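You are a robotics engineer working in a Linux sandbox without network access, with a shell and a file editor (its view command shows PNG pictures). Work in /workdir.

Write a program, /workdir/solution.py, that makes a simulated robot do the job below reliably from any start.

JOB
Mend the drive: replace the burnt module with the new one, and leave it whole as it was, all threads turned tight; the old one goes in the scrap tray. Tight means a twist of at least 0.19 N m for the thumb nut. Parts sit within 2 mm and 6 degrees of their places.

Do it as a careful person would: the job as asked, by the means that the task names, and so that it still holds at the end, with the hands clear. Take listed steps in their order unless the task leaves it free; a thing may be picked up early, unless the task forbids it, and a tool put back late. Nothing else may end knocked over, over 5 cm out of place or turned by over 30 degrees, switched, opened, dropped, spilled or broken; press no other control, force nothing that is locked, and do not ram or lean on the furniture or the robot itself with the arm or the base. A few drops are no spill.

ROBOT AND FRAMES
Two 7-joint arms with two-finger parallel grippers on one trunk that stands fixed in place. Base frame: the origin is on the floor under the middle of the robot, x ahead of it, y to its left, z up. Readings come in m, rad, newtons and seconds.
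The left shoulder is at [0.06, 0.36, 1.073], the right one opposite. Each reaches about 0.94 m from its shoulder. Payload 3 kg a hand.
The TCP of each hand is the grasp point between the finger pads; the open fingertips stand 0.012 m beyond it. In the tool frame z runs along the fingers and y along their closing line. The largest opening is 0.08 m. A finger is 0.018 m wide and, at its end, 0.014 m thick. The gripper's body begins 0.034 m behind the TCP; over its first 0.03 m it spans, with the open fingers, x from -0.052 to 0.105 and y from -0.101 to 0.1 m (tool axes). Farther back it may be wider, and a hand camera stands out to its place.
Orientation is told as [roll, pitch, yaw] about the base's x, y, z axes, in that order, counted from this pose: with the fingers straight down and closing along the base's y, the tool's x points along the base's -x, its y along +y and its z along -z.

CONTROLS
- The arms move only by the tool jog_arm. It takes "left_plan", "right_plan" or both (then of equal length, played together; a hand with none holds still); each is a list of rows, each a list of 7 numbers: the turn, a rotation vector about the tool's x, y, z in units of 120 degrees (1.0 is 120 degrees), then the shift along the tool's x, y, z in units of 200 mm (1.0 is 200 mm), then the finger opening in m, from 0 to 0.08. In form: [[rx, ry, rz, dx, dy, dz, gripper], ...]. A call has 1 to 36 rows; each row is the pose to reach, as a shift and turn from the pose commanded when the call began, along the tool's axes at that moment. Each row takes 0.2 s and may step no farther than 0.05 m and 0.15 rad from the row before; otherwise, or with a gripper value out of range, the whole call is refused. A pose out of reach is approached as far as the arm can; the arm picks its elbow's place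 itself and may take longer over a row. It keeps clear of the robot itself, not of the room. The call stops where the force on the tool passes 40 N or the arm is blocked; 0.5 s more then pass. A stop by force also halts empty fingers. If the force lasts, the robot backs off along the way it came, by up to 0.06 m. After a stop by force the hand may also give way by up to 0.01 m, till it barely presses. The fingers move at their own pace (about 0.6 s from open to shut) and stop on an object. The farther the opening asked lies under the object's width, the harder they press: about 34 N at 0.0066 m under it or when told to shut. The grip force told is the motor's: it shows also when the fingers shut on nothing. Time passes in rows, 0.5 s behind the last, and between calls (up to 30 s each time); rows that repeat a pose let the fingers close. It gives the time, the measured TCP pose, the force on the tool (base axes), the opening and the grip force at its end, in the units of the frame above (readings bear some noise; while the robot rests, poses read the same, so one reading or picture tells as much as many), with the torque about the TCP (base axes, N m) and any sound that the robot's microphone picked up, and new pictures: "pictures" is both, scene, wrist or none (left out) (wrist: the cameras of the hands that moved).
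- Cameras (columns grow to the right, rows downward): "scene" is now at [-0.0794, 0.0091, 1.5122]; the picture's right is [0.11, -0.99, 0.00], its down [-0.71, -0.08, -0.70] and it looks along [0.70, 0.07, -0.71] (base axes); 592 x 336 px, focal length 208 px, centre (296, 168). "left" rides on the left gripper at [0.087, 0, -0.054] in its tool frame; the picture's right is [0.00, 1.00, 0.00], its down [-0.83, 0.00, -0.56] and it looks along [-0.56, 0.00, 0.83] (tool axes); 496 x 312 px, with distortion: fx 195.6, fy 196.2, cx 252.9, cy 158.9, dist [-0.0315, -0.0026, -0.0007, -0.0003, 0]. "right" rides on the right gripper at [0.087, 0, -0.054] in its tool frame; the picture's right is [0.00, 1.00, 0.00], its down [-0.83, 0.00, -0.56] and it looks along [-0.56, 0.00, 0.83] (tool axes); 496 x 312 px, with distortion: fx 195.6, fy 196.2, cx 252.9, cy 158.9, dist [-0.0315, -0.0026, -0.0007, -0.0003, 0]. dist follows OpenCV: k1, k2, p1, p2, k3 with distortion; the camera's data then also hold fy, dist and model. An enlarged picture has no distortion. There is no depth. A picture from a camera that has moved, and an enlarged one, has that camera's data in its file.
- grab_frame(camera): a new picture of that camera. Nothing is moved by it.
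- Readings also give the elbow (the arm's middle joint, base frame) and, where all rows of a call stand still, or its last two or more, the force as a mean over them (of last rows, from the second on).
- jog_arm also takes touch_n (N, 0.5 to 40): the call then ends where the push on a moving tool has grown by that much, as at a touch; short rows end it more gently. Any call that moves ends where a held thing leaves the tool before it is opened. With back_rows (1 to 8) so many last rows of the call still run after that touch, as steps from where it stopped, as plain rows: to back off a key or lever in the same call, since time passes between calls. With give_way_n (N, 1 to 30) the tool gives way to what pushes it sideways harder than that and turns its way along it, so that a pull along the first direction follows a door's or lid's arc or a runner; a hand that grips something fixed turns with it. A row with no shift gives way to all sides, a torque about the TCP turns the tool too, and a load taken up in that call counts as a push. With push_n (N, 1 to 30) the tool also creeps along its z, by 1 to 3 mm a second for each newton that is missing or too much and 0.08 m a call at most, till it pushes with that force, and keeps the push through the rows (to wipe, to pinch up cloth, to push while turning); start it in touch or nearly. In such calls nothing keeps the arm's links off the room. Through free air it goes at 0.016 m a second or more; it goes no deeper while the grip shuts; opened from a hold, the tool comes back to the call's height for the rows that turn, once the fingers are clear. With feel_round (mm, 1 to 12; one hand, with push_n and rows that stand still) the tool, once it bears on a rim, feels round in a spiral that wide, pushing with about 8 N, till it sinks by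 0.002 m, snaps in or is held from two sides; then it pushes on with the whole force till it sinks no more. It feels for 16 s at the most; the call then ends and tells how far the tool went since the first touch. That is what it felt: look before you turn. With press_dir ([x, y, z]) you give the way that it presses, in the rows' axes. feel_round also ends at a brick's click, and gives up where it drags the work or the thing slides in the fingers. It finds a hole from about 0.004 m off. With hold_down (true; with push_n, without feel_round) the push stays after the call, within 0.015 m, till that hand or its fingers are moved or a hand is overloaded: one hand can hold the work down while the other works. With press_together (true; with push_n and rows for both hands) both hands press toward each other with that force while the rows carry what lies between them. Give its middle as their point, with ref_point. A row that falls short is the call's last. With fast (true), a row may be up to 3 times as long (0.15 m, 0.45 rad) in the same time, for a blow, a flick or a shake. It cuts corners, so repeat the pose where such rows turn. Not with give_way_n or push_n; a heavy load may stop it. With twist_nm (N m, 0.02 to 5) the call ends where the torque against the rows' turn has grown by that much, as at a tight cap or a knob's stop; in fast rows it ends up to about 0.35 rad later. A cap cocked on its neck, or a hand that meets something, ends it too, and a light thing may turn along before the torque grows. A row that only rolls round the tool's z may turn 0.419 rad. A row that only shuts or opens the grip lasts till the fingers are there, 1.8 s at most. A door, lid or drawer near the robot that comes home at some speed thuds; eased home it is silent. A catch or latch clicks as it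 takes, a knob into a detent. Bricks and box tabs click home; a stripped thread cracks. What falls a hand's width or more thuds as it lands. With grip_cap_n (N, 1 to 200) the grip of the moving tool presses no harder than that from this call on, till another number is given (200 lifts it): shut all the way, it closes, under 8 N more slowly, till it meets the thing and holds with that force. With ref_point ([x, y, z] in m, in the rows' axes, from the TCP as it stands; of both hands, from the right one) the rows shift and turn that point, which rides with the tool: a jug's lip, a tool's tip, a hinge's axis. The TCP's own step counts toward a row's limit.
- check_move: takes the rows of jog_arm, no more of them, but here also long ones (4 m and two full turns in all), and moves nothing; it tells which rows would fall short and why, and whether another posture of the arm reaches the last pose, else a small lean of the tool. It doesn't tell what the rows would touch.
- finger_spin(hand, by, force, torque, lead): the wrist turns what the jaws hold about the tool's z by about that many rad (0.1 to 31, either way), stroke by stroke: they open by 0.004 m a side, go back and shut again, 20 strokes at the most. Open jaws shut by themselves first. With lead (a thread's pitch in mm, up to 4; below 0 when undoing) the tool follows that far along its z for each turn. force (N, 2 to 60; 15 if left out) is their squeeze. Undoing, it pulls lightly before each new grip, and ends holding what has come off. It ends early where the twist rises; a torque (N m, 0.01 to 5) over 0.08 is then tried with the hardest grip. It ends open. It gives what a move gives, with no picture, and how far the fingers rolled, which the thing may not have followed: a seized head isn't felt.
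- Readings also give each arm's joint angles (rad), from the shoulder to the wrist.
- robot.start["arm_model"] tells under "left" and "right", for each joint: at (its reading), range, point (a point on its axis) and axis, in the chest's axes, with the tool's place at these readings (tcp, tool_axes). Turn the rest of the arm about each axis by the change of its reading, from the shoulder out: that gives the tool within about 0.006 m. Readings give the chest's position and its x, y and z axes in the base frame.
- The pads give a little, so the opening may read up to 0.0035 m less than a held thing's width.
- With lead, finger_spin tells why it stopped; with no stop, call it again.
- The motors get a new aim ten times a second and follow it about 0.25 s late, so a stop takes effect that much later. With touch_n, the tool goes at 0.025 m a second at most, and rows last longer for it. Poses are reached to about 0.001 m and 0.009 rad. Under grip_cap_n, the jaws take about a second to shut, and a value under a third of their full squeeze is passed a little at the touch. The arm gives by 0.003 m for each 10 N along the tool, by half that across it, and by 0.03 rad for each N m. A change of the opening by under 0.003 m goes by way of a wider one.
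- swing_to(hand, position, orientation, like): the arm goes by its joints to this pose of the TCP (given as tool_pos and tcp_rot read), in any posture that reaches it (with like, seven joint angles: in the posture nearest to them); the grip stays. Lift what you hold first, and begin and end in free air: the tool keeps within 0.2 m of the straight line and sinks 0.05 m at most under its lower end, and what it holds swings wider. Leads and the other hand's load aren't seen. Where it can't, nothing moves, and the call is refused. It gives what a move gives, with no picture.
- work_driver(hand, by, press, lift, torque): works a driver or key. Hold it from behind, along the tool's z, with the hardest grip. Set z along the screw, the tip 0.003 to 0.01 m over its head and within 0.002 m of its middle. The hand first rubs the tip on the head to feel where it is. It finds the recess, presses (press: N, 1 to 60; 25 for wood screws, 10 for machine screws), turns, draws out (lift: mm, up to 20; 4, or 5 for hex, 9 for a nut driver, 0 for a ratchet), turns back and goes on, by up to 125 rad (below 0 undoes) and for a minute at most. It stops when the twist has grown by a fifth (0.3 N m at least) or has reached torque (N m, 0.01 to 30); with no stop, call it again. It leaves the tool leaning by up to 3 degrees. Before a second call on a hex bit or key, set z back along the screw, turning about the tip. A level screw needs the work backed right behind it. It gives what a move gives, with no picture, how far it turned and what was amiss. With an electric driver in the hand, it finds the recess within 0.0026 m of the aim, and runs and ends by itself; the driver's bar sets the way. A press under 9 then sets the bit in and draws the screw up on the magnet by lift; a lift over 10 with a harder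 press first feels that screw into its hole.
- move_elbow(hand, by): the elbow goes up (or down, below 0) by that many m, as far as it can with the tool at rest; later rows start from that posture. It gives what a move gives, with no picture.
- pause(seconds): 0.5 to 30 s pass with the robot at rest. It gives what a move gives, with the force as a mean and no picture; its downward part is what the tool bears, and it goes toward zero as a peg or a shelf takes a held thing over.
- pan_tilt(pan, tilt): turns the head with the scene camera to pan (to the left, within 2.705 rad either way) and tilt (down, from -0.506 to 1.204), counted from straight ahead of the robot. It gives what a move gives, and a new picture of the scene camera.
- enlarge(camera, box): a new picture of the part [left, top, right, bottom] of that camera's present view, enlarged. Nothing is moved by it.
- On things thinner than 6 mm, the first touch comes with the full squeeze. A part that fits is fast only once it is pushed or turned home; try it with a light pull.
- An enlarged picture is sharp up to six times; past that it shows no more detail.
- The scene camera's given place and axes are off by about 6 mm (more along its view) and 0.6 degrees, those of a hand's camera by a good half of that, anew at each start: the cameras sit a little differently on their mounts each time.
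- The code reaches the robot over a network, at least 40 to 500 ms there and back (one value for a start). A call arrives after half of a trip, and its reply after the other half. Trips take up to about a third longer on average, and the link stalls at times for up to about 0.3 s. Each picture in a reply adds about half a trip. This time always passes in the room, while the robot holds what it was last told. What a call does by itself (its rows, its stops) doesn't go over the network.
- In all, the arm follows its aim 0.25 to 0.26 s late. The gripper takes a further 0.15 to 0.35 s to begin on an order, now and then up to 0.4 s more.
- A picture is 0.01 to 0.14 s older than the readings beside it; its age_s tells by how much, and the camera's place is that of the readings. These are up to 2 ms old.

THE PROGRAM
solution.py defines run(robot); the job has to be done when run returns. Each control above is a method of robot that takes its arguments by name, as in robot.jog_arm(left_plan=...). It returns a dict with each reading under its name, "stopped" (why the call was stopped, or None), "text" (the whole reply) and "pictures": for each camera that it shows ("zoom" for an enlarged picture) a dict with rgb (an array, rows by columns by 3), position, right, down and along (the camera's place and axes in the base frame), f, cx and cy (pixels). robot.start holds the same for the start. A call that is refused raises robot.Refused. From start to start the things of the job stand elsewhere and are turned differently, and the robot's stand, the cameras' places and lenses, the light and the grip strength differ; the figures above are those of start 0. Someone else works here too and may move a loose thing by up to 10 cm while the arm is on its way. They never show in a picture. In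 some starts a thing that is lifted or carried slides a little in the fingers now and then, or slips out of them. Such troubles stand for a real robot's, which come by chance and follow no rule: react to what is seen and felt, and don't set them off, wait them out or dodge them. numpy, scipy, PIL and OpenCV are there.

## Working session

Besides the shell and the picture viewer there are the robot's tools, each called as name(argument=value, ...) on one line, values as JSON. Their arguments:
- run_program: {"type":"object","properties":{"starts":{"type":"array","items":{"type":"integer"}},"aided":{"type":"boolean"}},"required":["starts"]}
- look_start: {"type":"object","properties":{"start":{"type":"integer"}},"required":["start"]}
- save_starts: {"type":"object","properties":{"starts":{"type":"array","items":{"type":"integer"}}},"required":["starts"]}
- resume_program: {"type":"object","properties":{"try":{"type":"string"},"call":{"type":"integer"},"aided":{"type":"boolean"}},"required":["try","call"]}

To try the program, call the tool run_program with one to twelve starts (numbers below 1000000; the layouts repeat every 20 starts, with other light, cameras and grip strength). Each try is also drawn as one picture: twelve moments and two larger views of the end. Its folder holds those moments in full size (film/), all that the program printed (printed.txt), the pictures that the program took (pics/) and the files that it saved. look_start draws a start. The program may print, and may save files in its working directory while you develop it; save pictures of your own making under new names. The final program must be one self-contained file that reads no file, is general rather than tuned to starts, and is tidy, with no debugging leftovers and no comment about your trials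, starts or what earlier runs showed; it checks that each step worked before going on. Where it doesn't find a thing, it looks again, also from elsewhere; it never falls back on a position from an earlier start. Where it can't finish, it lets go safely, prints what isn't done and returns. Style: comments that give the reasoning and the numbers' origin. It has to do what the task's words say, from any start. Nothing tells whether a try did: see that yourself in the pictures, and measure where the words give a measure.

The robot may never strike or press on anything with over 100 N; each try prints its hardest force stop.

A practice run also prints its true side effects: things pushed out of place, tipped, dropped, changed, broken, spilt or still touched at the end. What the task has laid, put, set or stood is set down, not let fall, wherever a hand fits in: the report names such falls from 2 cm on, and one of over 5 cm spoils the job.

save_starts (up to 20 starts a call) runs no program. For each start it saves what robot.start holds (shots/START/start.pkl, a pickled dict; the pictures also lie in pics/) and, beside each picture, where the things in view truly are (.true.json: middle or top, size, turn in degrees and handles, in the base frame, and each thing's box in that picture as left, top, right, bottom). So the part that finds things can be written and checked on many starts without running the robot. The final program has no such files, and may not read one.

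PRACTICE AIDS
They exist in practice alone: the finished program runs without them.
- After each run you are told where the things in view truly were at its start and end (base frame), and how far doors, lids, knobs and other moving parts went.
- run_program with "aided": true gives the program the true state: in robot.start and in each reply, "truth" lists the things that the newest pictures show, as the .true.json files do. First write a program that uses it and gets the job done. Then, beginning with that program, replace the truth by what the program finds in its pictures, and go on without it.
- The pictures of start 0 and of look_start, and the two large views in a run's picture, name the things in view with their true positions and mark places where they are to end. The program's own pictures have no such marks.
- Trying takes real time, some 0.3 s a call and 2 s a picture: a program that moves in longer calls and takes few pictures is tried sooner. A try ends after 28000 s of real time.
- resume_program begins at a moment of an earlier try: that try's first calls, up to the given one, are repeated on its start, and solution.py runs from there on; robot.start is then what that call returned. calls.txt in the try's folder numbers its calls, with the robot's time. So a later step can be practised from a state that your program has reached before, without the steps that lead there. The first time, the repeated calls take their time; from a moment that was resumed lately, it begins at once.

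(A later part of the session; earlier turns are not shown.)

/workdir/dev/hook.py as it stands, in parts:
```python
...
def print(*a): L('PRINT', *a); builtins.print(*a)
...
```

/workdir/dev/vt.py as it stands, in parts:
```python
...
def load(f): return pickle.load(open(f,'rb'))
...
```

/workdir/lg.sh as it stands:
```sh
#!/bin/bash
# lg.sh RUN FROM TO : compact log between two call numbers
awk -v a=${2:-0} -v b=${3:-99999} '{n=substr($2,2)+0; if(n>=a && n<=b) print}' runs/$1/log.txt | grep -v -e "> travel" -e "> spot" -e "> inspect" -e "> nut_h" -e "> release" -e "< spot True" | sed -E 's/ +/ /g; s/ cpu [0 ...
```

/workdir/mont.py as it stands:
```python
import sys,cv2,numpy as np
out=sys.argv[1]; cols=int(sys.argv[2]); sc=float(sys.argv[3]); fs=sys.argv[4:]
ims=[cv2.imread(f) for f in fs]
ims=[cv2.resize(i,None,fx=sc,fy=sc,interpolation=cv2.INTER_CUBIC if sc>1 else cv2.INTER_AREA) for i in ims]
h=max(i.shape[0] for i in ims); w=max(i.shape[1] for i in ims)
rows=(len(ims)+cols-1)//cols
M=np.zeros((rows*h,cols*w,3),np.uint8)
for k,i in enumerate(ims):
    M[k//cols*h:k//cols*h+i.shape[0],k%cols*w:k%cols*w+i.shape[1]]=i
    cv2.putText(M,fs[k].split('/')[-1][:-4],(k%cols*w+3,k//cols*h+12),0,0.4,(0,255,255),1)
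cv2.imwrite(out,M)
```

run_program(starts=[1,2,4,9], aided=true)

```text
start 1: the program ran to its end; ended at 547 s after 294 calls; force stops 0; side effects: none; picture: runs/033_start1/film.png
truly, at the start (base frame, m): motor drive middle [0.649, 0.241, 0.787], turned -163.0 degrees; new module middle [0.38, 0.078, 0.755], turned -38.0 degrees; drive heat sink middle [0.649, 0.24, 0.786], turned -163.0 degrees; drive fan middle [0.649, 0.24, 0.805], turned -163.0 degrees; finger guard middle [0.649, 0.241, 0.818], turned -163.0 degrees; thumb nut middle [0.683, 0.251, 0.83], turned -163.0 degrees; thumb nut middle [0.615, 0.23, 0.83], turned -163.0 degrees; scrap tray top [0.617, 0.023, 0.744], turned -25.0 degrees; motor drive leaflet middle [0.798, -0.049, 0.873], turned -135.0 degrees; scrap tray middle [0.617, 0.023, 0.752], turned -25.0 degrees; spares plate middle [0.38, 0.078, 0.744], turned -128.0 degrees
truly, at the end (base frame, m): motor drive middle [0.646, 0.243, 0.787], turned -162.0 degrees; new module middle [0.38, 0.078, 0.755], turned -38.0 degrees; drive heat sink middle [0.646, 0.242, 0.786], turned -162.0 degrees; drive fan middle [0.646, 0.243, 0.805], turned -162.0 degrees; finger guard middle [0.647, 0.243, 0.818], turned -162.0 degrees; thumb nut middle [0.681, 0.254, 0.83], turned -78.0 degrees; thumb nut middle [0.612, 0.232, 0.83], turned -82.0 degrees; burnt module middle [0.646, 0.243, 0.767], turned -162.0 degrees; scrap tray top [0.617, 0.023, 0.744], turned -25.0 degrees; spares plate middle [0.38, 0.078, 0.744], turned -128.0 degrees; scrap tray middle [0.617, 0.023, 0.752], turned -25.0 degrees

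start 2: the program ran to its end; ended at 808 s after 445 calls; force stops 0; side effects: none; picture: runs/033_start2/film.png
truly, at the start (base frame, m): motor drive middle [0.66, 0.194, 0.787], turned -119.0 degrees; new module middle [0.415, 0.03, 0.755], turned -27.0 degrees; drive heat sink middle [0.66, 0.193, 0.786], turned -119.0 degrees; drive fan middle [0.66, 0.193, 0.805], turned -119.0 degrees; finger guard middle [0.66, 0.194, 0.818], turned -119.0 degrees; thumb nut middle [0.677, 0.225, 0.83], turned -119.0 degrees; thumb nut middle [0.643, 0.162, 0.83], turned -119.0 degrees; scrap tray top [0.53, -0.049, 0.744], turned -135.0 degrees; spares plate middle [0.415, 0.03, 0.744], turned -117.0 degrees; scrap tray middle [0.53, -0.049, 0.752], turned -135.0 degrees
truly, at the end (base frame, m): motor drive middle [0.658, 0.193, 0.787], turned -118.0 degrees; new module middle [0.658, 0.192, 0.767], turned -118.0 degrees; drive heat sink middle [0.658, 0.193, 0.786], turned -118.0 degrees; drive fan middle [0.658, 0.193, 0.805], turned -118.0 degrees; finger guard middle [0.659, 0.193, 0.818], turned -118.0 degrees; thumb nut middle [0.675, 0.225, 0.83], turned -164.0 degrees; thumb nut middle [0.641, 0.161, 0.83], turned -70.0 degrees; burnt module middle [0.53, -0.049, 0.751], turned -135.0 degrees; scrap tray top [0.53, -0.05, 0.744], turned -135.0 degrees; spares plate middle [0.415, 0.03, 0.744], turned -117.0 degrees

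start 4: the program ran to its end; ended at 793 s after 415 calls; force stops 0; side effects: none; picture: runs/033_start4/film.png
truly, at the start (base frame, m): motor drive middle [0.663, 0.245, 0.787], turned -129.0 degrees; new module middle [0.35, 0.107, 0.755], turned -57.0 degrees; drive heat sink middle [0.663, 0.245, 0.786], turned -129.0 degrees; drive fan middle [0.663, 0.245, 0.805], turned -129.0 degrees; finger guard middle [0.663, 0.245, 0.818], turned -129.0 degrees; thumb nut middle [0.686, 0.273, 0.83], turned -129.0 degrees; thumb nut middle [0.64, 0.217, 0.83], turned -129.0 degrees; scrap tray top [0.575, -0.011, 0.744], turned -77.0 degrees; spares plate middle [0.35, 0.107, 0.744], turned -147.0 degrees; scrap tray middle [0.575, -0.011, 0.752], turned -77.0 degrees
truly, at the end (base frame, m): motor drive middle [0.66, 0.253, 0.787], turned -130.0 degrees; new module middle [0.35, 0.107, 0.755], turned -57.0 degrees; drive heat sink middle [0.66, 0.252, 0.786], turned -130.0 degrees; drive fan middle [0.66, 0.252, 0.805], turned -130.0 degrees; finger guard middle [0.66, 0.253, 0.818], turned -130.0 degrees; thumb nut middle [0.683, 0.28, 0.83], turned 58.0 degrees; thumb nut middle [0.637, 0.225, 0.83], turned -128.0 degrees; scrap tray top [0.575, -0.011, 0.744], turned -77.0 degrees; spares plate middle [0.35, 0.107, 0.744], turned -147.0 degrees; scrap tray middle [0.575, -0.011, 0.752], turned -77.0 degrees

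start 9: the program ran to its end; ended at 207 s after 87 calls; force stops 0; side effects: none; picture: runs/033_start9/film.png
truly, at the start (base frame, m): motor drive middle [0.703, 0.079, 0.787], turned -150.0 degrees; new module middle [0.437, -0.018, 0.755], turned -57.0 degrees; drive heat sink middle [0.703, 0.079, 0.786], turned -150.0 degrees; drive fan middle [0.703, 0.079, 0.805], turned -150.0 degrees; finger guard middle [0.703, 0.079, 0.818], turned -150.0 degrees; thumb nut middle [0.734, 0.097, 0.83], turned -150.0 degrees; thumb nut middle [0.672, 0.06, 0.83], turned -150.0 degrees; scrap tray top [0.546, -0.086, 0.744], turned 171.0 degrees; motor drive leaflet middle [0.747, -0.146, 0.873], turned -135.0 degrees; scrap tray middle [0.546, -0.086, 0.752], turned 171.0 degrees; placer nozzle middle [0.868, 0.371, 0.769], turned -135.0 degrees; mini reel middle [0.919, 0.285, 0.793], turned -135.0 degrees; spares plate middle [0.437, -0.018, 0.744], turned -147.0 degrees; mini reel middle [0.943, 0.309, 0.793], turned -135.0 degrees; placer nozzle middle [0.904, 0.408, 0.769], turned -135.0 degrees; reel stand middle [0.933, 0.343, 0.751], turned -135.0 degrees
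truly, at the end (base frame, m): motor drive middle [0.703, 0.079, 0.787], turned -149.0 degrees; new module middle [0.437, -0.018, 0.755], turned -57.0 degrees; drive heat sink middle [0.703, 0.079, 0.786], turned -149.0 degrees; drive fan middle [0.703, 0.079, 0.805], turned -149.0 degrees; finger guard middle [0.703, 0.079, 0.818], turned -149.0 degrees; thumb nut middle [0.734, 0.097, 0.83], turned -149.0 degrees; thumb nut middle [0.645, -0.095, 0.753], turned 136.0 degrees; scrap tray top [0.546, -0.086, 0.744], turned 171.0 degrees; motor drive leaflet middle [0.747, -0.146, 0.873], turned -135.0 degrees; scrap tray middle [0.546, -0.086, 0.752], turned 171.0 degrees; spares plate middle [0.437, -0.018, 0.744], turned -147.0 degrees
Trying again, as the first nut slipped out of the fingers.
Trying again, as there is no room for the fingers round the first nut.
Trying again, as there is no room for the fingers round the first nut.
Trying again, as there is no room for the fingers round the first nut.
Trying again, as there is no room for the fingers round the first nut.
Trying again, as there is no room for the fingers round the first nut.
Trying again, as there is no room for the fingers round the first nut.
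CRASH ingers round the {thing.name}")
<run_path>.Trouble: there is no room for the fingers round the first nut

The above exception was the direct cause of the following exception:

Traceback (most recent call last):
  File "solution.py", line 1875, in run
    try: _run(_Robot(robot))
         ~~~~^^^^^^^^^^^^^^^
  File "solution.py", line 1939, in _run
    job.attempt(job.unscrew, a); job.attempt(job.unscrew, b)
    ~~~~~~~~~~~^^^^^^^^^^^^^^^^
  File "solution.py", line 1732, in attempt
    raise Trouble(trouble) from trouble
<run_path>.Trouble: there is no room for the fingers round the first nut
```

```bash
cd /workdir; for s in 1 2 4; do echo == $s; grep -e SWEEP -e TROUBLE runs/033_start$s/log.txt | sed -E 's/ +/ /g; s/SWEEP //; s/\/2[345]\.[0-9]\//\//g' | cut -c1-1100; done; ./lg.sh 033_start9 40 70 | head -60; ls runs/033_start1/pics/*.png | head -20 | tr '\n' ' '
```

```text
== 1
 35.2 #13 yaws start [([0.683, 0.251, 0.83], -163.0, 0), ([0.615, 0.23, 0.83], -163.0, 0)] drive [([0.649, 0.241, 0.787], -163.0)]
 35.2 #13 variant 0
 370.6 #163 down first nut 5.801 ['6@7', '5@97', '4@-173', '3@-83', '3@6', '2@96', '1@-174']
 399.0 #189 1 A to stop first nut 5.824:0.03/9/0@-18 5.848:0.02/8/0@-26 5.872:0.01/9/0@-35 5.896:0.03/9/0@-43 5.920:0.01/12/0@-52 5.944:0.04/10/0@-60 5.968:0.20/10/0@-69 5.977:0.19/10/0@-72 5.987:0.21/9/0@-75 5.996:0.23/9/0@-79 6.006:0.27/10/0@-82 6.015:0.55/9/0@-83
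 402.1 #192 yaws 1 A to stop [([0.771, 0.29, 0.747], -163.0, 0), ([0.613, 0.231, 0.83], -83.0, 0)] drive [([0.647, 0.241, 0.787], -163.0)]
 496.1 #243 down second nut 5.3 ['6@11', '5@100', '4@-169', '3@-79', '3@11', '2@101', '1@-169']
 536.6 #289 2 B to stop second nut 5.324:0.00/8/1@165 5.347:0.00/8/1@157 5.371:0.01/7/1@148 5.395:0.02/8/1@140 5.419:-0.05/7/1@131 5.443:0.01/7/1@123 5.467:-0.03/6/1@114 5.491:-0.03/7/1@105 5.515:-0.03/7/1@97 5.538:0.01/8/1@88 5.562:0.04/6/1@79 5.586:0.01/6/1@71 5.610:0.02/7/1@62 5.634:-0.02/8/1@53 5.658:0.00/5/1@45 5.682:-0.03/7/1@36 5.706:0.03/6/1@28 5.729:-0.02/8/1@19 5.753:0.00/8/1@10 5.777:0.06/8/1@2 5.801:-0.06/9/0@-7 5.825:-0.04/9/0@-15 5.849:0.03/8/0@-24 5.873:-0.03/9/0@-33 5.897:-0.01/8/0@-41 5.920:0.02/6/0@-49 5.944:0.11/6/0@-58 5.968:0.21/6/0@-66 5.978:0.22/6/0@-70 5.987:0.28/6/0@-73 5.997:0.27/6/0@-76 6.006:0.55/6/0@-78
 540.1 #292 yaws 2 B to stop [([0.681, 0.254, 0.83], -78.0, 0), ([0.612, 0.232, 0.83], -82.0, 0)] drive [([0.646, 0.243, 0.787], -162.0)]
== 2
 40.5 #13 yaws start [([0.677, 0.225, 0.83], -119.0, 0), ([0.643, 0.162, 0.83], -119.0, 0)] drive [([0.66, 0.194, 0.787], -119.0)]
 40.5 #13 variant 1
 587.6 #302 down second nut 5.801 ['6@-37', '5@53', '4@143', '3@-127', '3@-37', '2@53', '1@143']
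 711.3 #361 down first nut 5.801 ['6@92', '5@-178', '4@-88', '3@2', '3@92', '2@-178', '1@-89']
 753.3 #397 1 A to stop first nut 5.825:-0.01/9/0@65 5.849:-0.01/7/0@57 5.873:0.00/8/0@48 5.896:0.06/8/0@40 5.920:-0.02/9/0@31 5.944:0.00/8/0@23 5.968:0.00/8/0@14 5.992:0.03/8/0@6 6.016:0.05/10/0@-3 6.040:0.05/8/0@-12 6.064:0.08/8/0@-20 6.087:0.17/9/0@-29 6.097:0.13/10/0@-32 6.121:0.21/8/0@-40 6.130:0.24/8/0@-44 6.140:0.31/8/0@-46 6.149:0.33/8/0@-50 6.159:0.39/9/0@-53 6.169:0.42/7/0@-56 6.178:0.46/10/0@-59 6.188:0.47/10/0@-62 6.197:0.46/6/0@-66 6.207:0.60/6/0@-68
 756.4 #400 yaws 1 A to stop [([0.674, 0.225, 0.831], -54.0, 0), ([0.641, 0.161, 0.83], -69.0, 0)] drive [([0.658, 0.193, 0.787], -117.0)]
 801.8 #441 2 B to stop second nut 5.825:0.18/11/1@-62 5.834:0.13/9/0@-66 5.858:0.22/12/0@-74 5.868:0.15/12/0@-78 5.877:0.19/9/0@-81 5.887:0.19/12/0@-84 5.896:0.18/8/0@-88 5.906:0.21/10/0@-91 5.915:0.19/11/0@-95 5.925:0.16/9/0@-98 5.935:0.16/9/0@-101 5.944:0.19/9/0@-105 5.954:0.22/9/0@-108 5.963:0.26/9/0@-112 5.973:0.21/9/0@-115 5.982:0.26/9/0@-118 5.992:0.20/8/0@-122 6.001:0.28/9/0@-125 6.011:0.35/9/0@-128 6.021:0.16/8/0@-132 6.030:0.35/7/0@-135 6.040:0.27/9/0@-138 6.049:0.30/8/0@-141 6.059:0.25/9/0@-145 6.068:0.39/8/0@-148 6.078:0.36/9/0@-151 6.087:0.45/6/0@-154 6.097:0.48/6/0@-158 6.106:0.39/10/0@-161 6.116:0.61/7/0@-164
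 805.2 #444 yaws 2 B to stop [([0.675, 0.225, 0.83], -164.0, 0), ([0.641, 0.161, 0.83], -70.0, 0)] drive [([0.658, 0.193, 0.787], -118.0)]
== 4
 38.3 #13 yaws start [([0.686, 0.273, 0.83], -129.0, 0), ([0.64, 0.217, 0.83], -129.0, 0)] drive [([0.663, 0.245, 0.787], -129.0)]
 38.3 #13 variant 2
 610.7 #304 down second nut 5.801 ['6@147', '5@-123', '4@-33', '3@57', '3@147', '2@-123', '1@-34']
 724.4 #362 down first nut 5.801 ['6@-37', '5@52', '4@142', '3@-128', '3@-37', '2@53', '1@142']
 756.6 #386 1 A to stop first nut 5.825:0.02/10/0@-63 5.849:0.01/8/0@-71 5.873:-0.03/8/0@-80 5.896:0.02/8/0@-88 5.920:0.00/8/0@-97 5.944:0.11/8/0@-106 5.968:0.13/9/0@-114 5.992:0.27/9/0@-122 6.001:0.24/9/0@-126 6.011:0.46/8/0@-128 6.021:0.67/8/0@-128
 759.8 #389 yaws 1 A to stop [([0.683, 0.28, 0.831], 129.0, 0), ([0.637, 0.225, 0.83], -128.0, 0)] drive [([0.66, 0.253, 0.787], -130.0)]
 786.6 #411 2 B to stop second nut 5.825:0.00/9/0@121 5.849:0.04/8/0@113 5.873:0.02/10/0@104 5.896:-0.03/10/0@96 5.920:-0.01/10/0@87 5.944:0.11/10/0@78 5.968:0.20/10/0@70 5.978:0.24/10/0@67 5.987:0.24/8/0@64 5.997:0.29/9/0@61 6.006:0.39/10/0@58 6.016:0.63/10/0@58
 789.8 #414 yaws 2 B to stop [([0.683, 0.28, 0.83], 58.0, 0), ([0.637, 0.225, 0.83], -128.0, 0)] drive [([0.66, 0.253, 0.787], -130.0)]
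117.4 #40 jog n13 rz4.71 d [0. 0. 0.] g35.0 -> [673. 61.5 843.4] j7 -2.97 gap 34.6 F [-0.2, 1.2, 0.2] Tz -0.02 
121.0 #41 jog n13 rz-4.71 d [-0. -0. -0.7] g20.5 -> [672.7 60.6 844.6] j7 1.30 gap 23.9 F [1.0, 1.1, -0.3] Tz -0.03 
124.5 #42 jog n13 rz4.71 d [0. 0. 0.] g35.0 -> [673.4 60.6 844.7] j7 -2.98 gap 34.6 F [-0.3, -0.6, 0.0] Tz 0.02 
128.1 #43 jog n13 rz-4.71 d [-0. -0. -0.7] g20.5 -> [672.8 61. 844.5] j7 1.31 gap 23.8 F [-0.6, -1.2, 0.5] Tz 0.0 
129.7 #44 jog n6 rz-0.00 d [0. 0. -5.] g20.5 {'touch_n': 3.5} -> [672.9 61.2 846.5] j7 1.30 gap 23.8 F [-0.4, -1.0, -0.3] Tz 0.0 TOUCH5ged by as much 
130.5 #45 jog n1 rz-0.00 d [0.2 -0. 2.] g20.5 -> [672.8 61.1 844.5] j7 1.30 gap 23.8 F [-1.2, -0.3, -0.9] Tz 0.01 
134.0 #46 jog n13 rz4.71 d [0. 0. 0.] g35.0 -> [672.3 61.5 844.7] j7 -2.97 gap 35.0 F [-0.1, -0.4, -0.2] Tz 0.04 
137.5 #47 jog n13 rz-4.71 d [-0. -0. -0.7] g20.5 -> [672.9 60.5 845.7] j7 1.31 gap 23.6 F [0.5, 2.7, -0.8] Tz 0.03 
139.3 #48 jog n6 rz0.00 d [0. 0. -5.] g20.5 {'touch_n': 3.5} -> [672.5 60.3 850.2] j7 1.31 gap 23.6 F [0.0, 0.1, -0.9] Tz -0.02 
140.6 #49 jog n1 rz0.00 d [0. 0. 0.] g0.0 -> [672.5 60.3 850.] j7 1.31 gap 23.4 F [0.5, -0.8, 0.6] Tz -0.01 
140.6 #49 > lift
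142.0 #50 jog n4 rz0.00 d [0.1 0. -16.5] g0.0 {'touch_n': 8} -> [672.1 60.6 867.8] j7 1.31 gap 23.3 F [-0.4, -0.8, -0.6] Tz -0.01 
142.0 #51 match m031_51_first_nut 0.63 n69 e3.6 (671.4 59.4 852.7 y53.2 t2.1) ERR [-0.5 -0.3 0.2] y22.2 tilt 1
142.0 #51 < held True first nut tool off grip [-0.7 -0.2 1.] [-0. -1.9 0.] ERR [-0.5 -0.3 0.2] y22.2 tilt 1
142.0 #51 > park
144.6 #52 jog n8 rz-0.00 d [86.4 49.5 95.2] g0.0 -> [597.3 27.6 805.6] j7 1.43 gap 0.0 F [0.1, -0.9, -0.2] Tz 0.02 STOP stopped in row 7 (left hand): the held thing left the tool; the comman
144.6 #52 !! TROUBLE the first nut slipped out of the fingers
144.6 #52 PRINT Trying again, as the first nut slipped out of the fingers.
144.6 #52 > recover
146.0 #53 jog n1 rz0.00 d [0. 0. 0.] g35.0 -> [598. 29. 806.5] j7 1.43 gap 34.9 F [0.2, 0.6, -0.4] Tz 0.0 
147.5 #54 jog n4 rz-0.00 d [-0.8 0.1 -30.] g35.0 -> [599. 28.7 837.1] j7 1.44 gap 34.9 F [0.6, -0.7, 0.4] Tz 0.0 
147.5 #54 > unscrew first nut
147.5 #54 > set_aside first nut
147.5 #54 > pick first nut
147.5 #54 > seek first nut
151.9 #55 jog n19 rz2.05 d [-13.7 27.9 -102.5] g35.0 -> [583.1 53.4 939.7] j7 -0.52 gap 34.9 F [-0.5, 0.5, 0.8] Tz 0.01 
151.9 #56 match m032_56_drive 0.58 n1257 e13.6 (703.9 79.7 740.0 y-149.2 t0.0) ERR [0.9 0.7 0.] y-0.2 tilt 0
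151.9 #56 match m033_56_scrap_tray 0.52 n260 e5.1 (544.5 -85.1 740.0 y-8.7 t0.0) ERR [-1.5 0.9 0.5] y0.3 tilt 0
151.9 #56 match m034_56_first_nut 0.36 n72 e1.4 (641.9 -82.1 753.0 y19.3 t90.0) ERR [-0.7 5.9 0.] y18.3 tilt 82
151.9 #56 match m035_56_first_nut 0.24 n55 e0.3 (702.7 -81.7 753.0 y-139.6 t90.0) ERR [52.8 19. 0.] y-5.6 tilt 82
151.9 #56 match m036_56_first_nut 0.27 n59 e0.5 (860.5 58.9 753.0 y-29.0 t90.0) ERR [122.8 -44.6 -77.] y-15.0 tilt 0
151.9 #56 match m037_56_first_nut 0.26 n41 e0.4 (1128.3 61.4 740.0 y-0.0 t0.0) ERR [394.3 -35.6 -82.5] y14.0 tilt 0
151.9 #56 match m038_56_first_nut 0.27 n51 e0.5 (517.1 -263.4 753.0 y51.7 t90.0) ERR [-123.3 -162.5 0.] y5.7 tilt 82
151.9 #57 match m039_57_first_nut 0.00 n85 e-1.8 (602.8 20.9 788.4 y53.3 t0.8) ERR [-42.1 115.9 42.9] y7.3 tilt 82
151.9 #57 match m040_57_first_nut 0.22 n52 e0.1 (795.2 6.3 753.0 y-130.5 t90.0) ERR [55.5 -85.8 -77.] y18.5 tilt 0
151.9 #57 match m041_57_first_nut 0.32 n55 e0.9 (639.6 70.4 753.0 y-149.5 t90.0) ERR [-100.9 -30.4 -77.] y-0.5 tilt 0
151.9 #57 match m042_57_first_nut 0.31 n90 e1.0 (630.9 87.9 773.0 y111.6 t90.0) ERR [-105.9 -2.1 -57.] y-9.4 tilt 0
151.9 #57 match m043_57_first_nut 0.28 n75 e0.7 (665.7 73.1 773.0 y110.1 t90.0) ERR [-61.2 -21.3 -57.] y-10.9 tilt 0
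151.9 #57 match m044_57_first_nut 0.30 n84 e0.9 (676.2 102.1 773.0 y-54.5 t90.0) ERR [-53.5 -1. -57.] y4.5 tilt 0
151.9 #57 > confirm first nut
162.4 #58 jog n16 rz-1.75 d [-155.1 -8.4 3.9] g80.0 -> [642.5 -89.6 935.2] j7 1.28 gap 80.1 F [-0.6, -0.3, -0.2] Tz -0.04 
167.6 #60 jog n22 rz2.10 d [-2.1 -0.9 97.1] g80.0 -> [645.9 -88.8 839.2] j7 -0.66 gap 80.1 F [-0.1, -0.9, -0.2] Tz 0.0 
173.2 #62 jog n24 rz2.10 d [-0.1 -1.9 -65.] g80.0 -> [642.9 -88.6 904.] j7 -2.64 gap 80.1 F [0.2, -1.3, -0.6] Tz 0.01 
173.2 #63 match m045_63_first_nut 0.54 n256 e5.4 (649.5 -88.2 751.1 y-29.7 t82.6) ERR [0.9 0.3 -0.9] y14.3 tilt 82
173.2 #63 < confirm True (649.5 -88.2 751.1 y51.3 t82.6) ERR [0.9 0.3 -0.9] y5.3 tilt 82
173.2 #63 > loose_grip first nut
173.2 #63 !! TROUBLE there is no room for the fingers round the first nut
173.2 #63 PRINT Trying again, as there is no room for the fingers round the first nut.
173.2 #63 > recover
180.7 #64 jog n1 rz0.00 d [0. 0. 0.] g80.0 -> [642.8 -88.6 904.] j7 -2.64 gap 80.1 F [0.0, 0.3, -0.9] Tz 0.02 
182.1 #65 jog n4 rz-0.00 d [0. 0.1 -30.] g80.0 -> [643.8 -88. 933.4] j7 -2.65 gap 80.1 F [0.3, 1.1, -0.1] Tz 0.01 
182.1 #65 > unscrew first nut
182.1 #65 > set_aside first nut
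182.1 #65 > pick first nut
187.4 #66 jog n23 rz-2.23 d [4.7 5. 89.2] g80.0 -> [644.7 -93.1 843.4] j7 -0.55 gap 80.1 F [0.7, -0.2, 0.7] Tz 0.02 
187.4 #67 match m046_67_first_nut 0.52 n95 e3.1 (649.7 -87.8 751.1 y51.4 t82.6) ERR [1.1 0.7 -0.9] y5.4 tilt 82
187.4 #67 > loose_grip first nut
187.4 #67 !! TROUBLE there is no room for the fingers round the first nut
187.4 #67 PRINT Trying again, as there is no room for the fingers round the first nut.
187.4 #67 > recover
runs/033_start1/pics/000_left.png runs/033_start1/pics/000_right.png runs/033_start1/pics/000_scene.png runs/033_start1/pics/004_left.png runs/033_start1/pics/005_left.png runs/033_start1/pics/007_left.png runs/033_start1/pics/010_zoom.png runs/033_start1/pics/012_zoom.png runs/033_start1/pics/015_zoom.png runs/033_start1/pics/016_zoom.png runs/033_start1/pics/017_scene.png runs/033_start1/pics/018_zoom.png runs/033_start1/pics/019_zoom.png runs/033_start1/pics/020_zoom.png runs/033_start1/pics/021_zoom.png runs/033_start1/pics/022_zoom.png runs/033_start1/pics/024_zoom.png runs/033_start1/pics/062_zoom.png runs/033_start1/pics/065_zoom.png runs/033_start1/pics/072_zoom.png 
```

```bash
cd /workdir; P=runs/033_start1/pics; python mont.py v/a.png 2 1.5 $P/018_zoom.png $P/019_zoom.png $P/020_zoom.png $P/021_zoom.png $P/022_zoom.png; python - <<'E'
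import json
d=json.load(open('shots/2/pics/000_scene.true.json'))
print(type(d), d.keys() if isinstance(d,dict) else '')
T=d['things'] if isinstance(d,dict) else d
for t in T: print(t)
for k in d:
    if k!='things': print(k,d[k])
E
```

```text
<class 'dict'> dict_keys(['time_s', 'things'])
{'name': 'motor drive', 'centre': [0.66, 0.194, 0.787], 'size': [0.15, 0.11, 0.094], 'yaw': -119.0, 'tilt': 0, 'foot_top_z': [0.74, 0.833], 'box': [279, 136, 317, 162]}
{'name': 'new module', 'centre': [0.415, 0.03, 0.755], 'size': [0.04, 0.032, 0.014], 'yaw': -27.0, 'tilt': 0, 'foot_top_z': [0.748, 0.762], 'box': [318, 189, 330, 200]}
{'name': 'drive heat sink', 'centre': [0.66, 0.193, 0.786], 'size': [0.088, 0.05, 0.024], 'yaw': -119.0, 'tilt': 0, 'foot_top_z': [0.774, 0.798], 'box': [290, 138, 305, 149]}
{'name': 'drive fan', 'centre': [0.66, 0.193, 0.805], 'size': [0.088, 0.05, 0.015], 'yaw': -119.0, 'tilt': 0, 'foot_top_z': [0.798, 0.813], 'box': [290, 133, 305, 145]}
{'name': 'finger guard', 'centre': [0.66, 0.194, 0.818], 'size': [0.088, 0.05, 0.01], 'yaw': -119.0, 'tilt': 0, 'foot_top_z': [0.813, 0.823], 'box': [290, 131, 305, 143]}
{'name': 'thumb nut', 'centre': [0.677, 0.225, 0.83], 'size': [0.026, 0.026, 0.015], 'yaw': -119.0, 'tilt': 0, 'foot_top_z': [0.823, 0.838]}
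{'name': 'thumb nut', 'centre': [0.643, 0.162, 0.83], 'size': [0.026, 0.026, 0.015], 'yaw': -119.0, 'tilt': 0, 'foot_top_z': [0.823, 0.838]}
{'name': 'scrap tray', 'top': [0.53, -0.049, 0.744], 'size': [0.1, 0.08], 'yaw': -135.0}
{'name': 'spares plate', 'centre': [0.415, 0.03, 0.744], 'size': [0.07, 0.06, 0.008], 'yaw': -117.0, 'tilt': 0, 'foot_top_z': [0.74, 0.748], 'box': [312, 187, 335, 206]}
{'name': 'scrap tray', 'centre': [0.53, -0.049, 0.752], 'size': [0.11, 0.09, 0.025], 'yaw': -135.0, 'tilt': 0, 'foot_top_z': [0.74, 0.765], 'box': [330, 163, 362, 190]}
time_s 0.0
```

View /workdir/v/a.png

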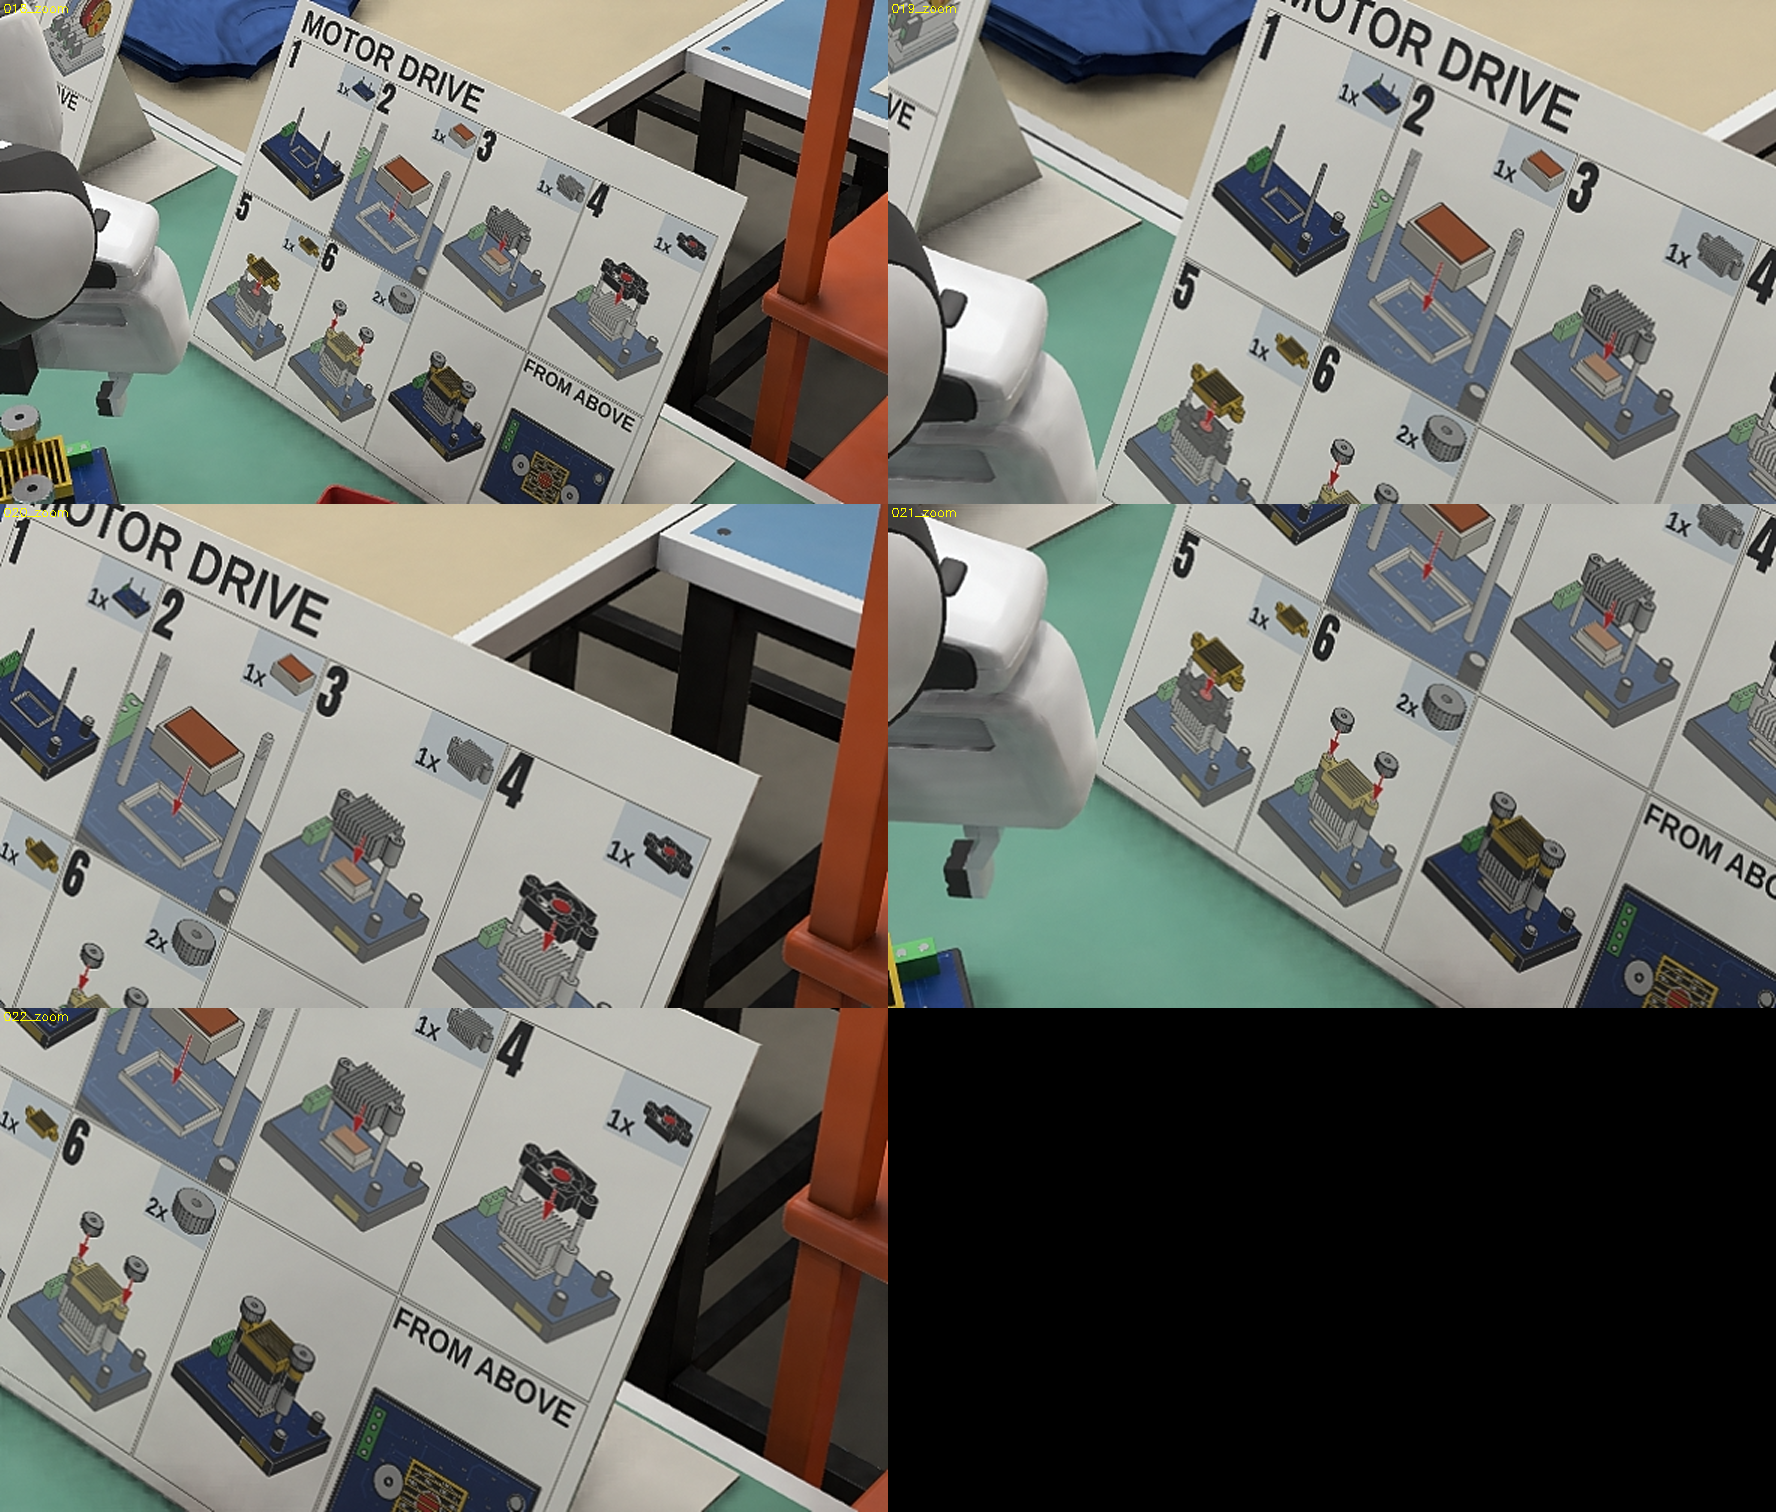

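```bash
cd /workdir; ls; ls dev runs | head -120; wc -l src/*.py; cat build.sh
```

```text
__pycache__
build.sh
dev
ed.py
lg.sh
mont.py
old
pics
runs
shots
solution.py
src
start0
tab.py
v
dev:
dims.json
dims2.json
e1.py
e10.py
e11.py
e12.py
e13.py
e14.py
e15.py
e16.py
e17.py
e18.py
e19.py
e2.py
e20.py
e3.py
e4.py
e5.py
e6.py
e7.py
e8.py
e9.py
hook.py
inject.py
lib0.py
mounts.pkl
ortho.py
t1.py
t10.py
t2.py
t20.py
t21.py
t22.py
t23.py
t24.py
t3.py
t4.py
t5.py
t6.py
t7.py
t8.py
t9.py
vt.py
x_feel.py
x_tw.py
x_tw2.py
x_tw3.py
x_tw4.py
x_tw5.py

runs:
002_start1
003_start1
004_start1
005_start1
006_start0
006_start14
006_start15
006_start17
006_start19
006_start2
006_start3
006_start4
006_start5
006_start6
006_start8
006_start9
007_start0
007_start17
007_start19
007_start3
008_start3
009_start3
010_start3
011_start3
012_start21
012_start22
012_start24
012_start25
012_start26
012_start27
012_start28
012_start29
012_start30
012_start31
012_start32
012_start33
013_start3
014_start3
015_start3
016_start3
017_start3
018_start3
019_start3
020_start3
021_start3
022_start3
023_start1
023_start2
023_start3
023_start7
024_start10
024_start12
024_start2
024_start3
025_start0
025_start3
025_start5
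025_start6
026_start19
026_start3
026_start5
026_start6
027_start0
027_start19
027_start5
027_start8
028_start13
028_start2
   87 src/a_geom.py
  218 src/b_shapes.py
  230 src/c_eye.py
  116 src/d_hand.py
  175 src/e_bench.py
  334 src/f_look.py
  616 src/g_job.py
 1776 total
#!/bin/bash
# build.sh [extra files]: joins the sources into solution.py
cd /workdir; cat src/*.py "$@" > solution.py; python -m py_compile solution.py && wc -l solution.py
```

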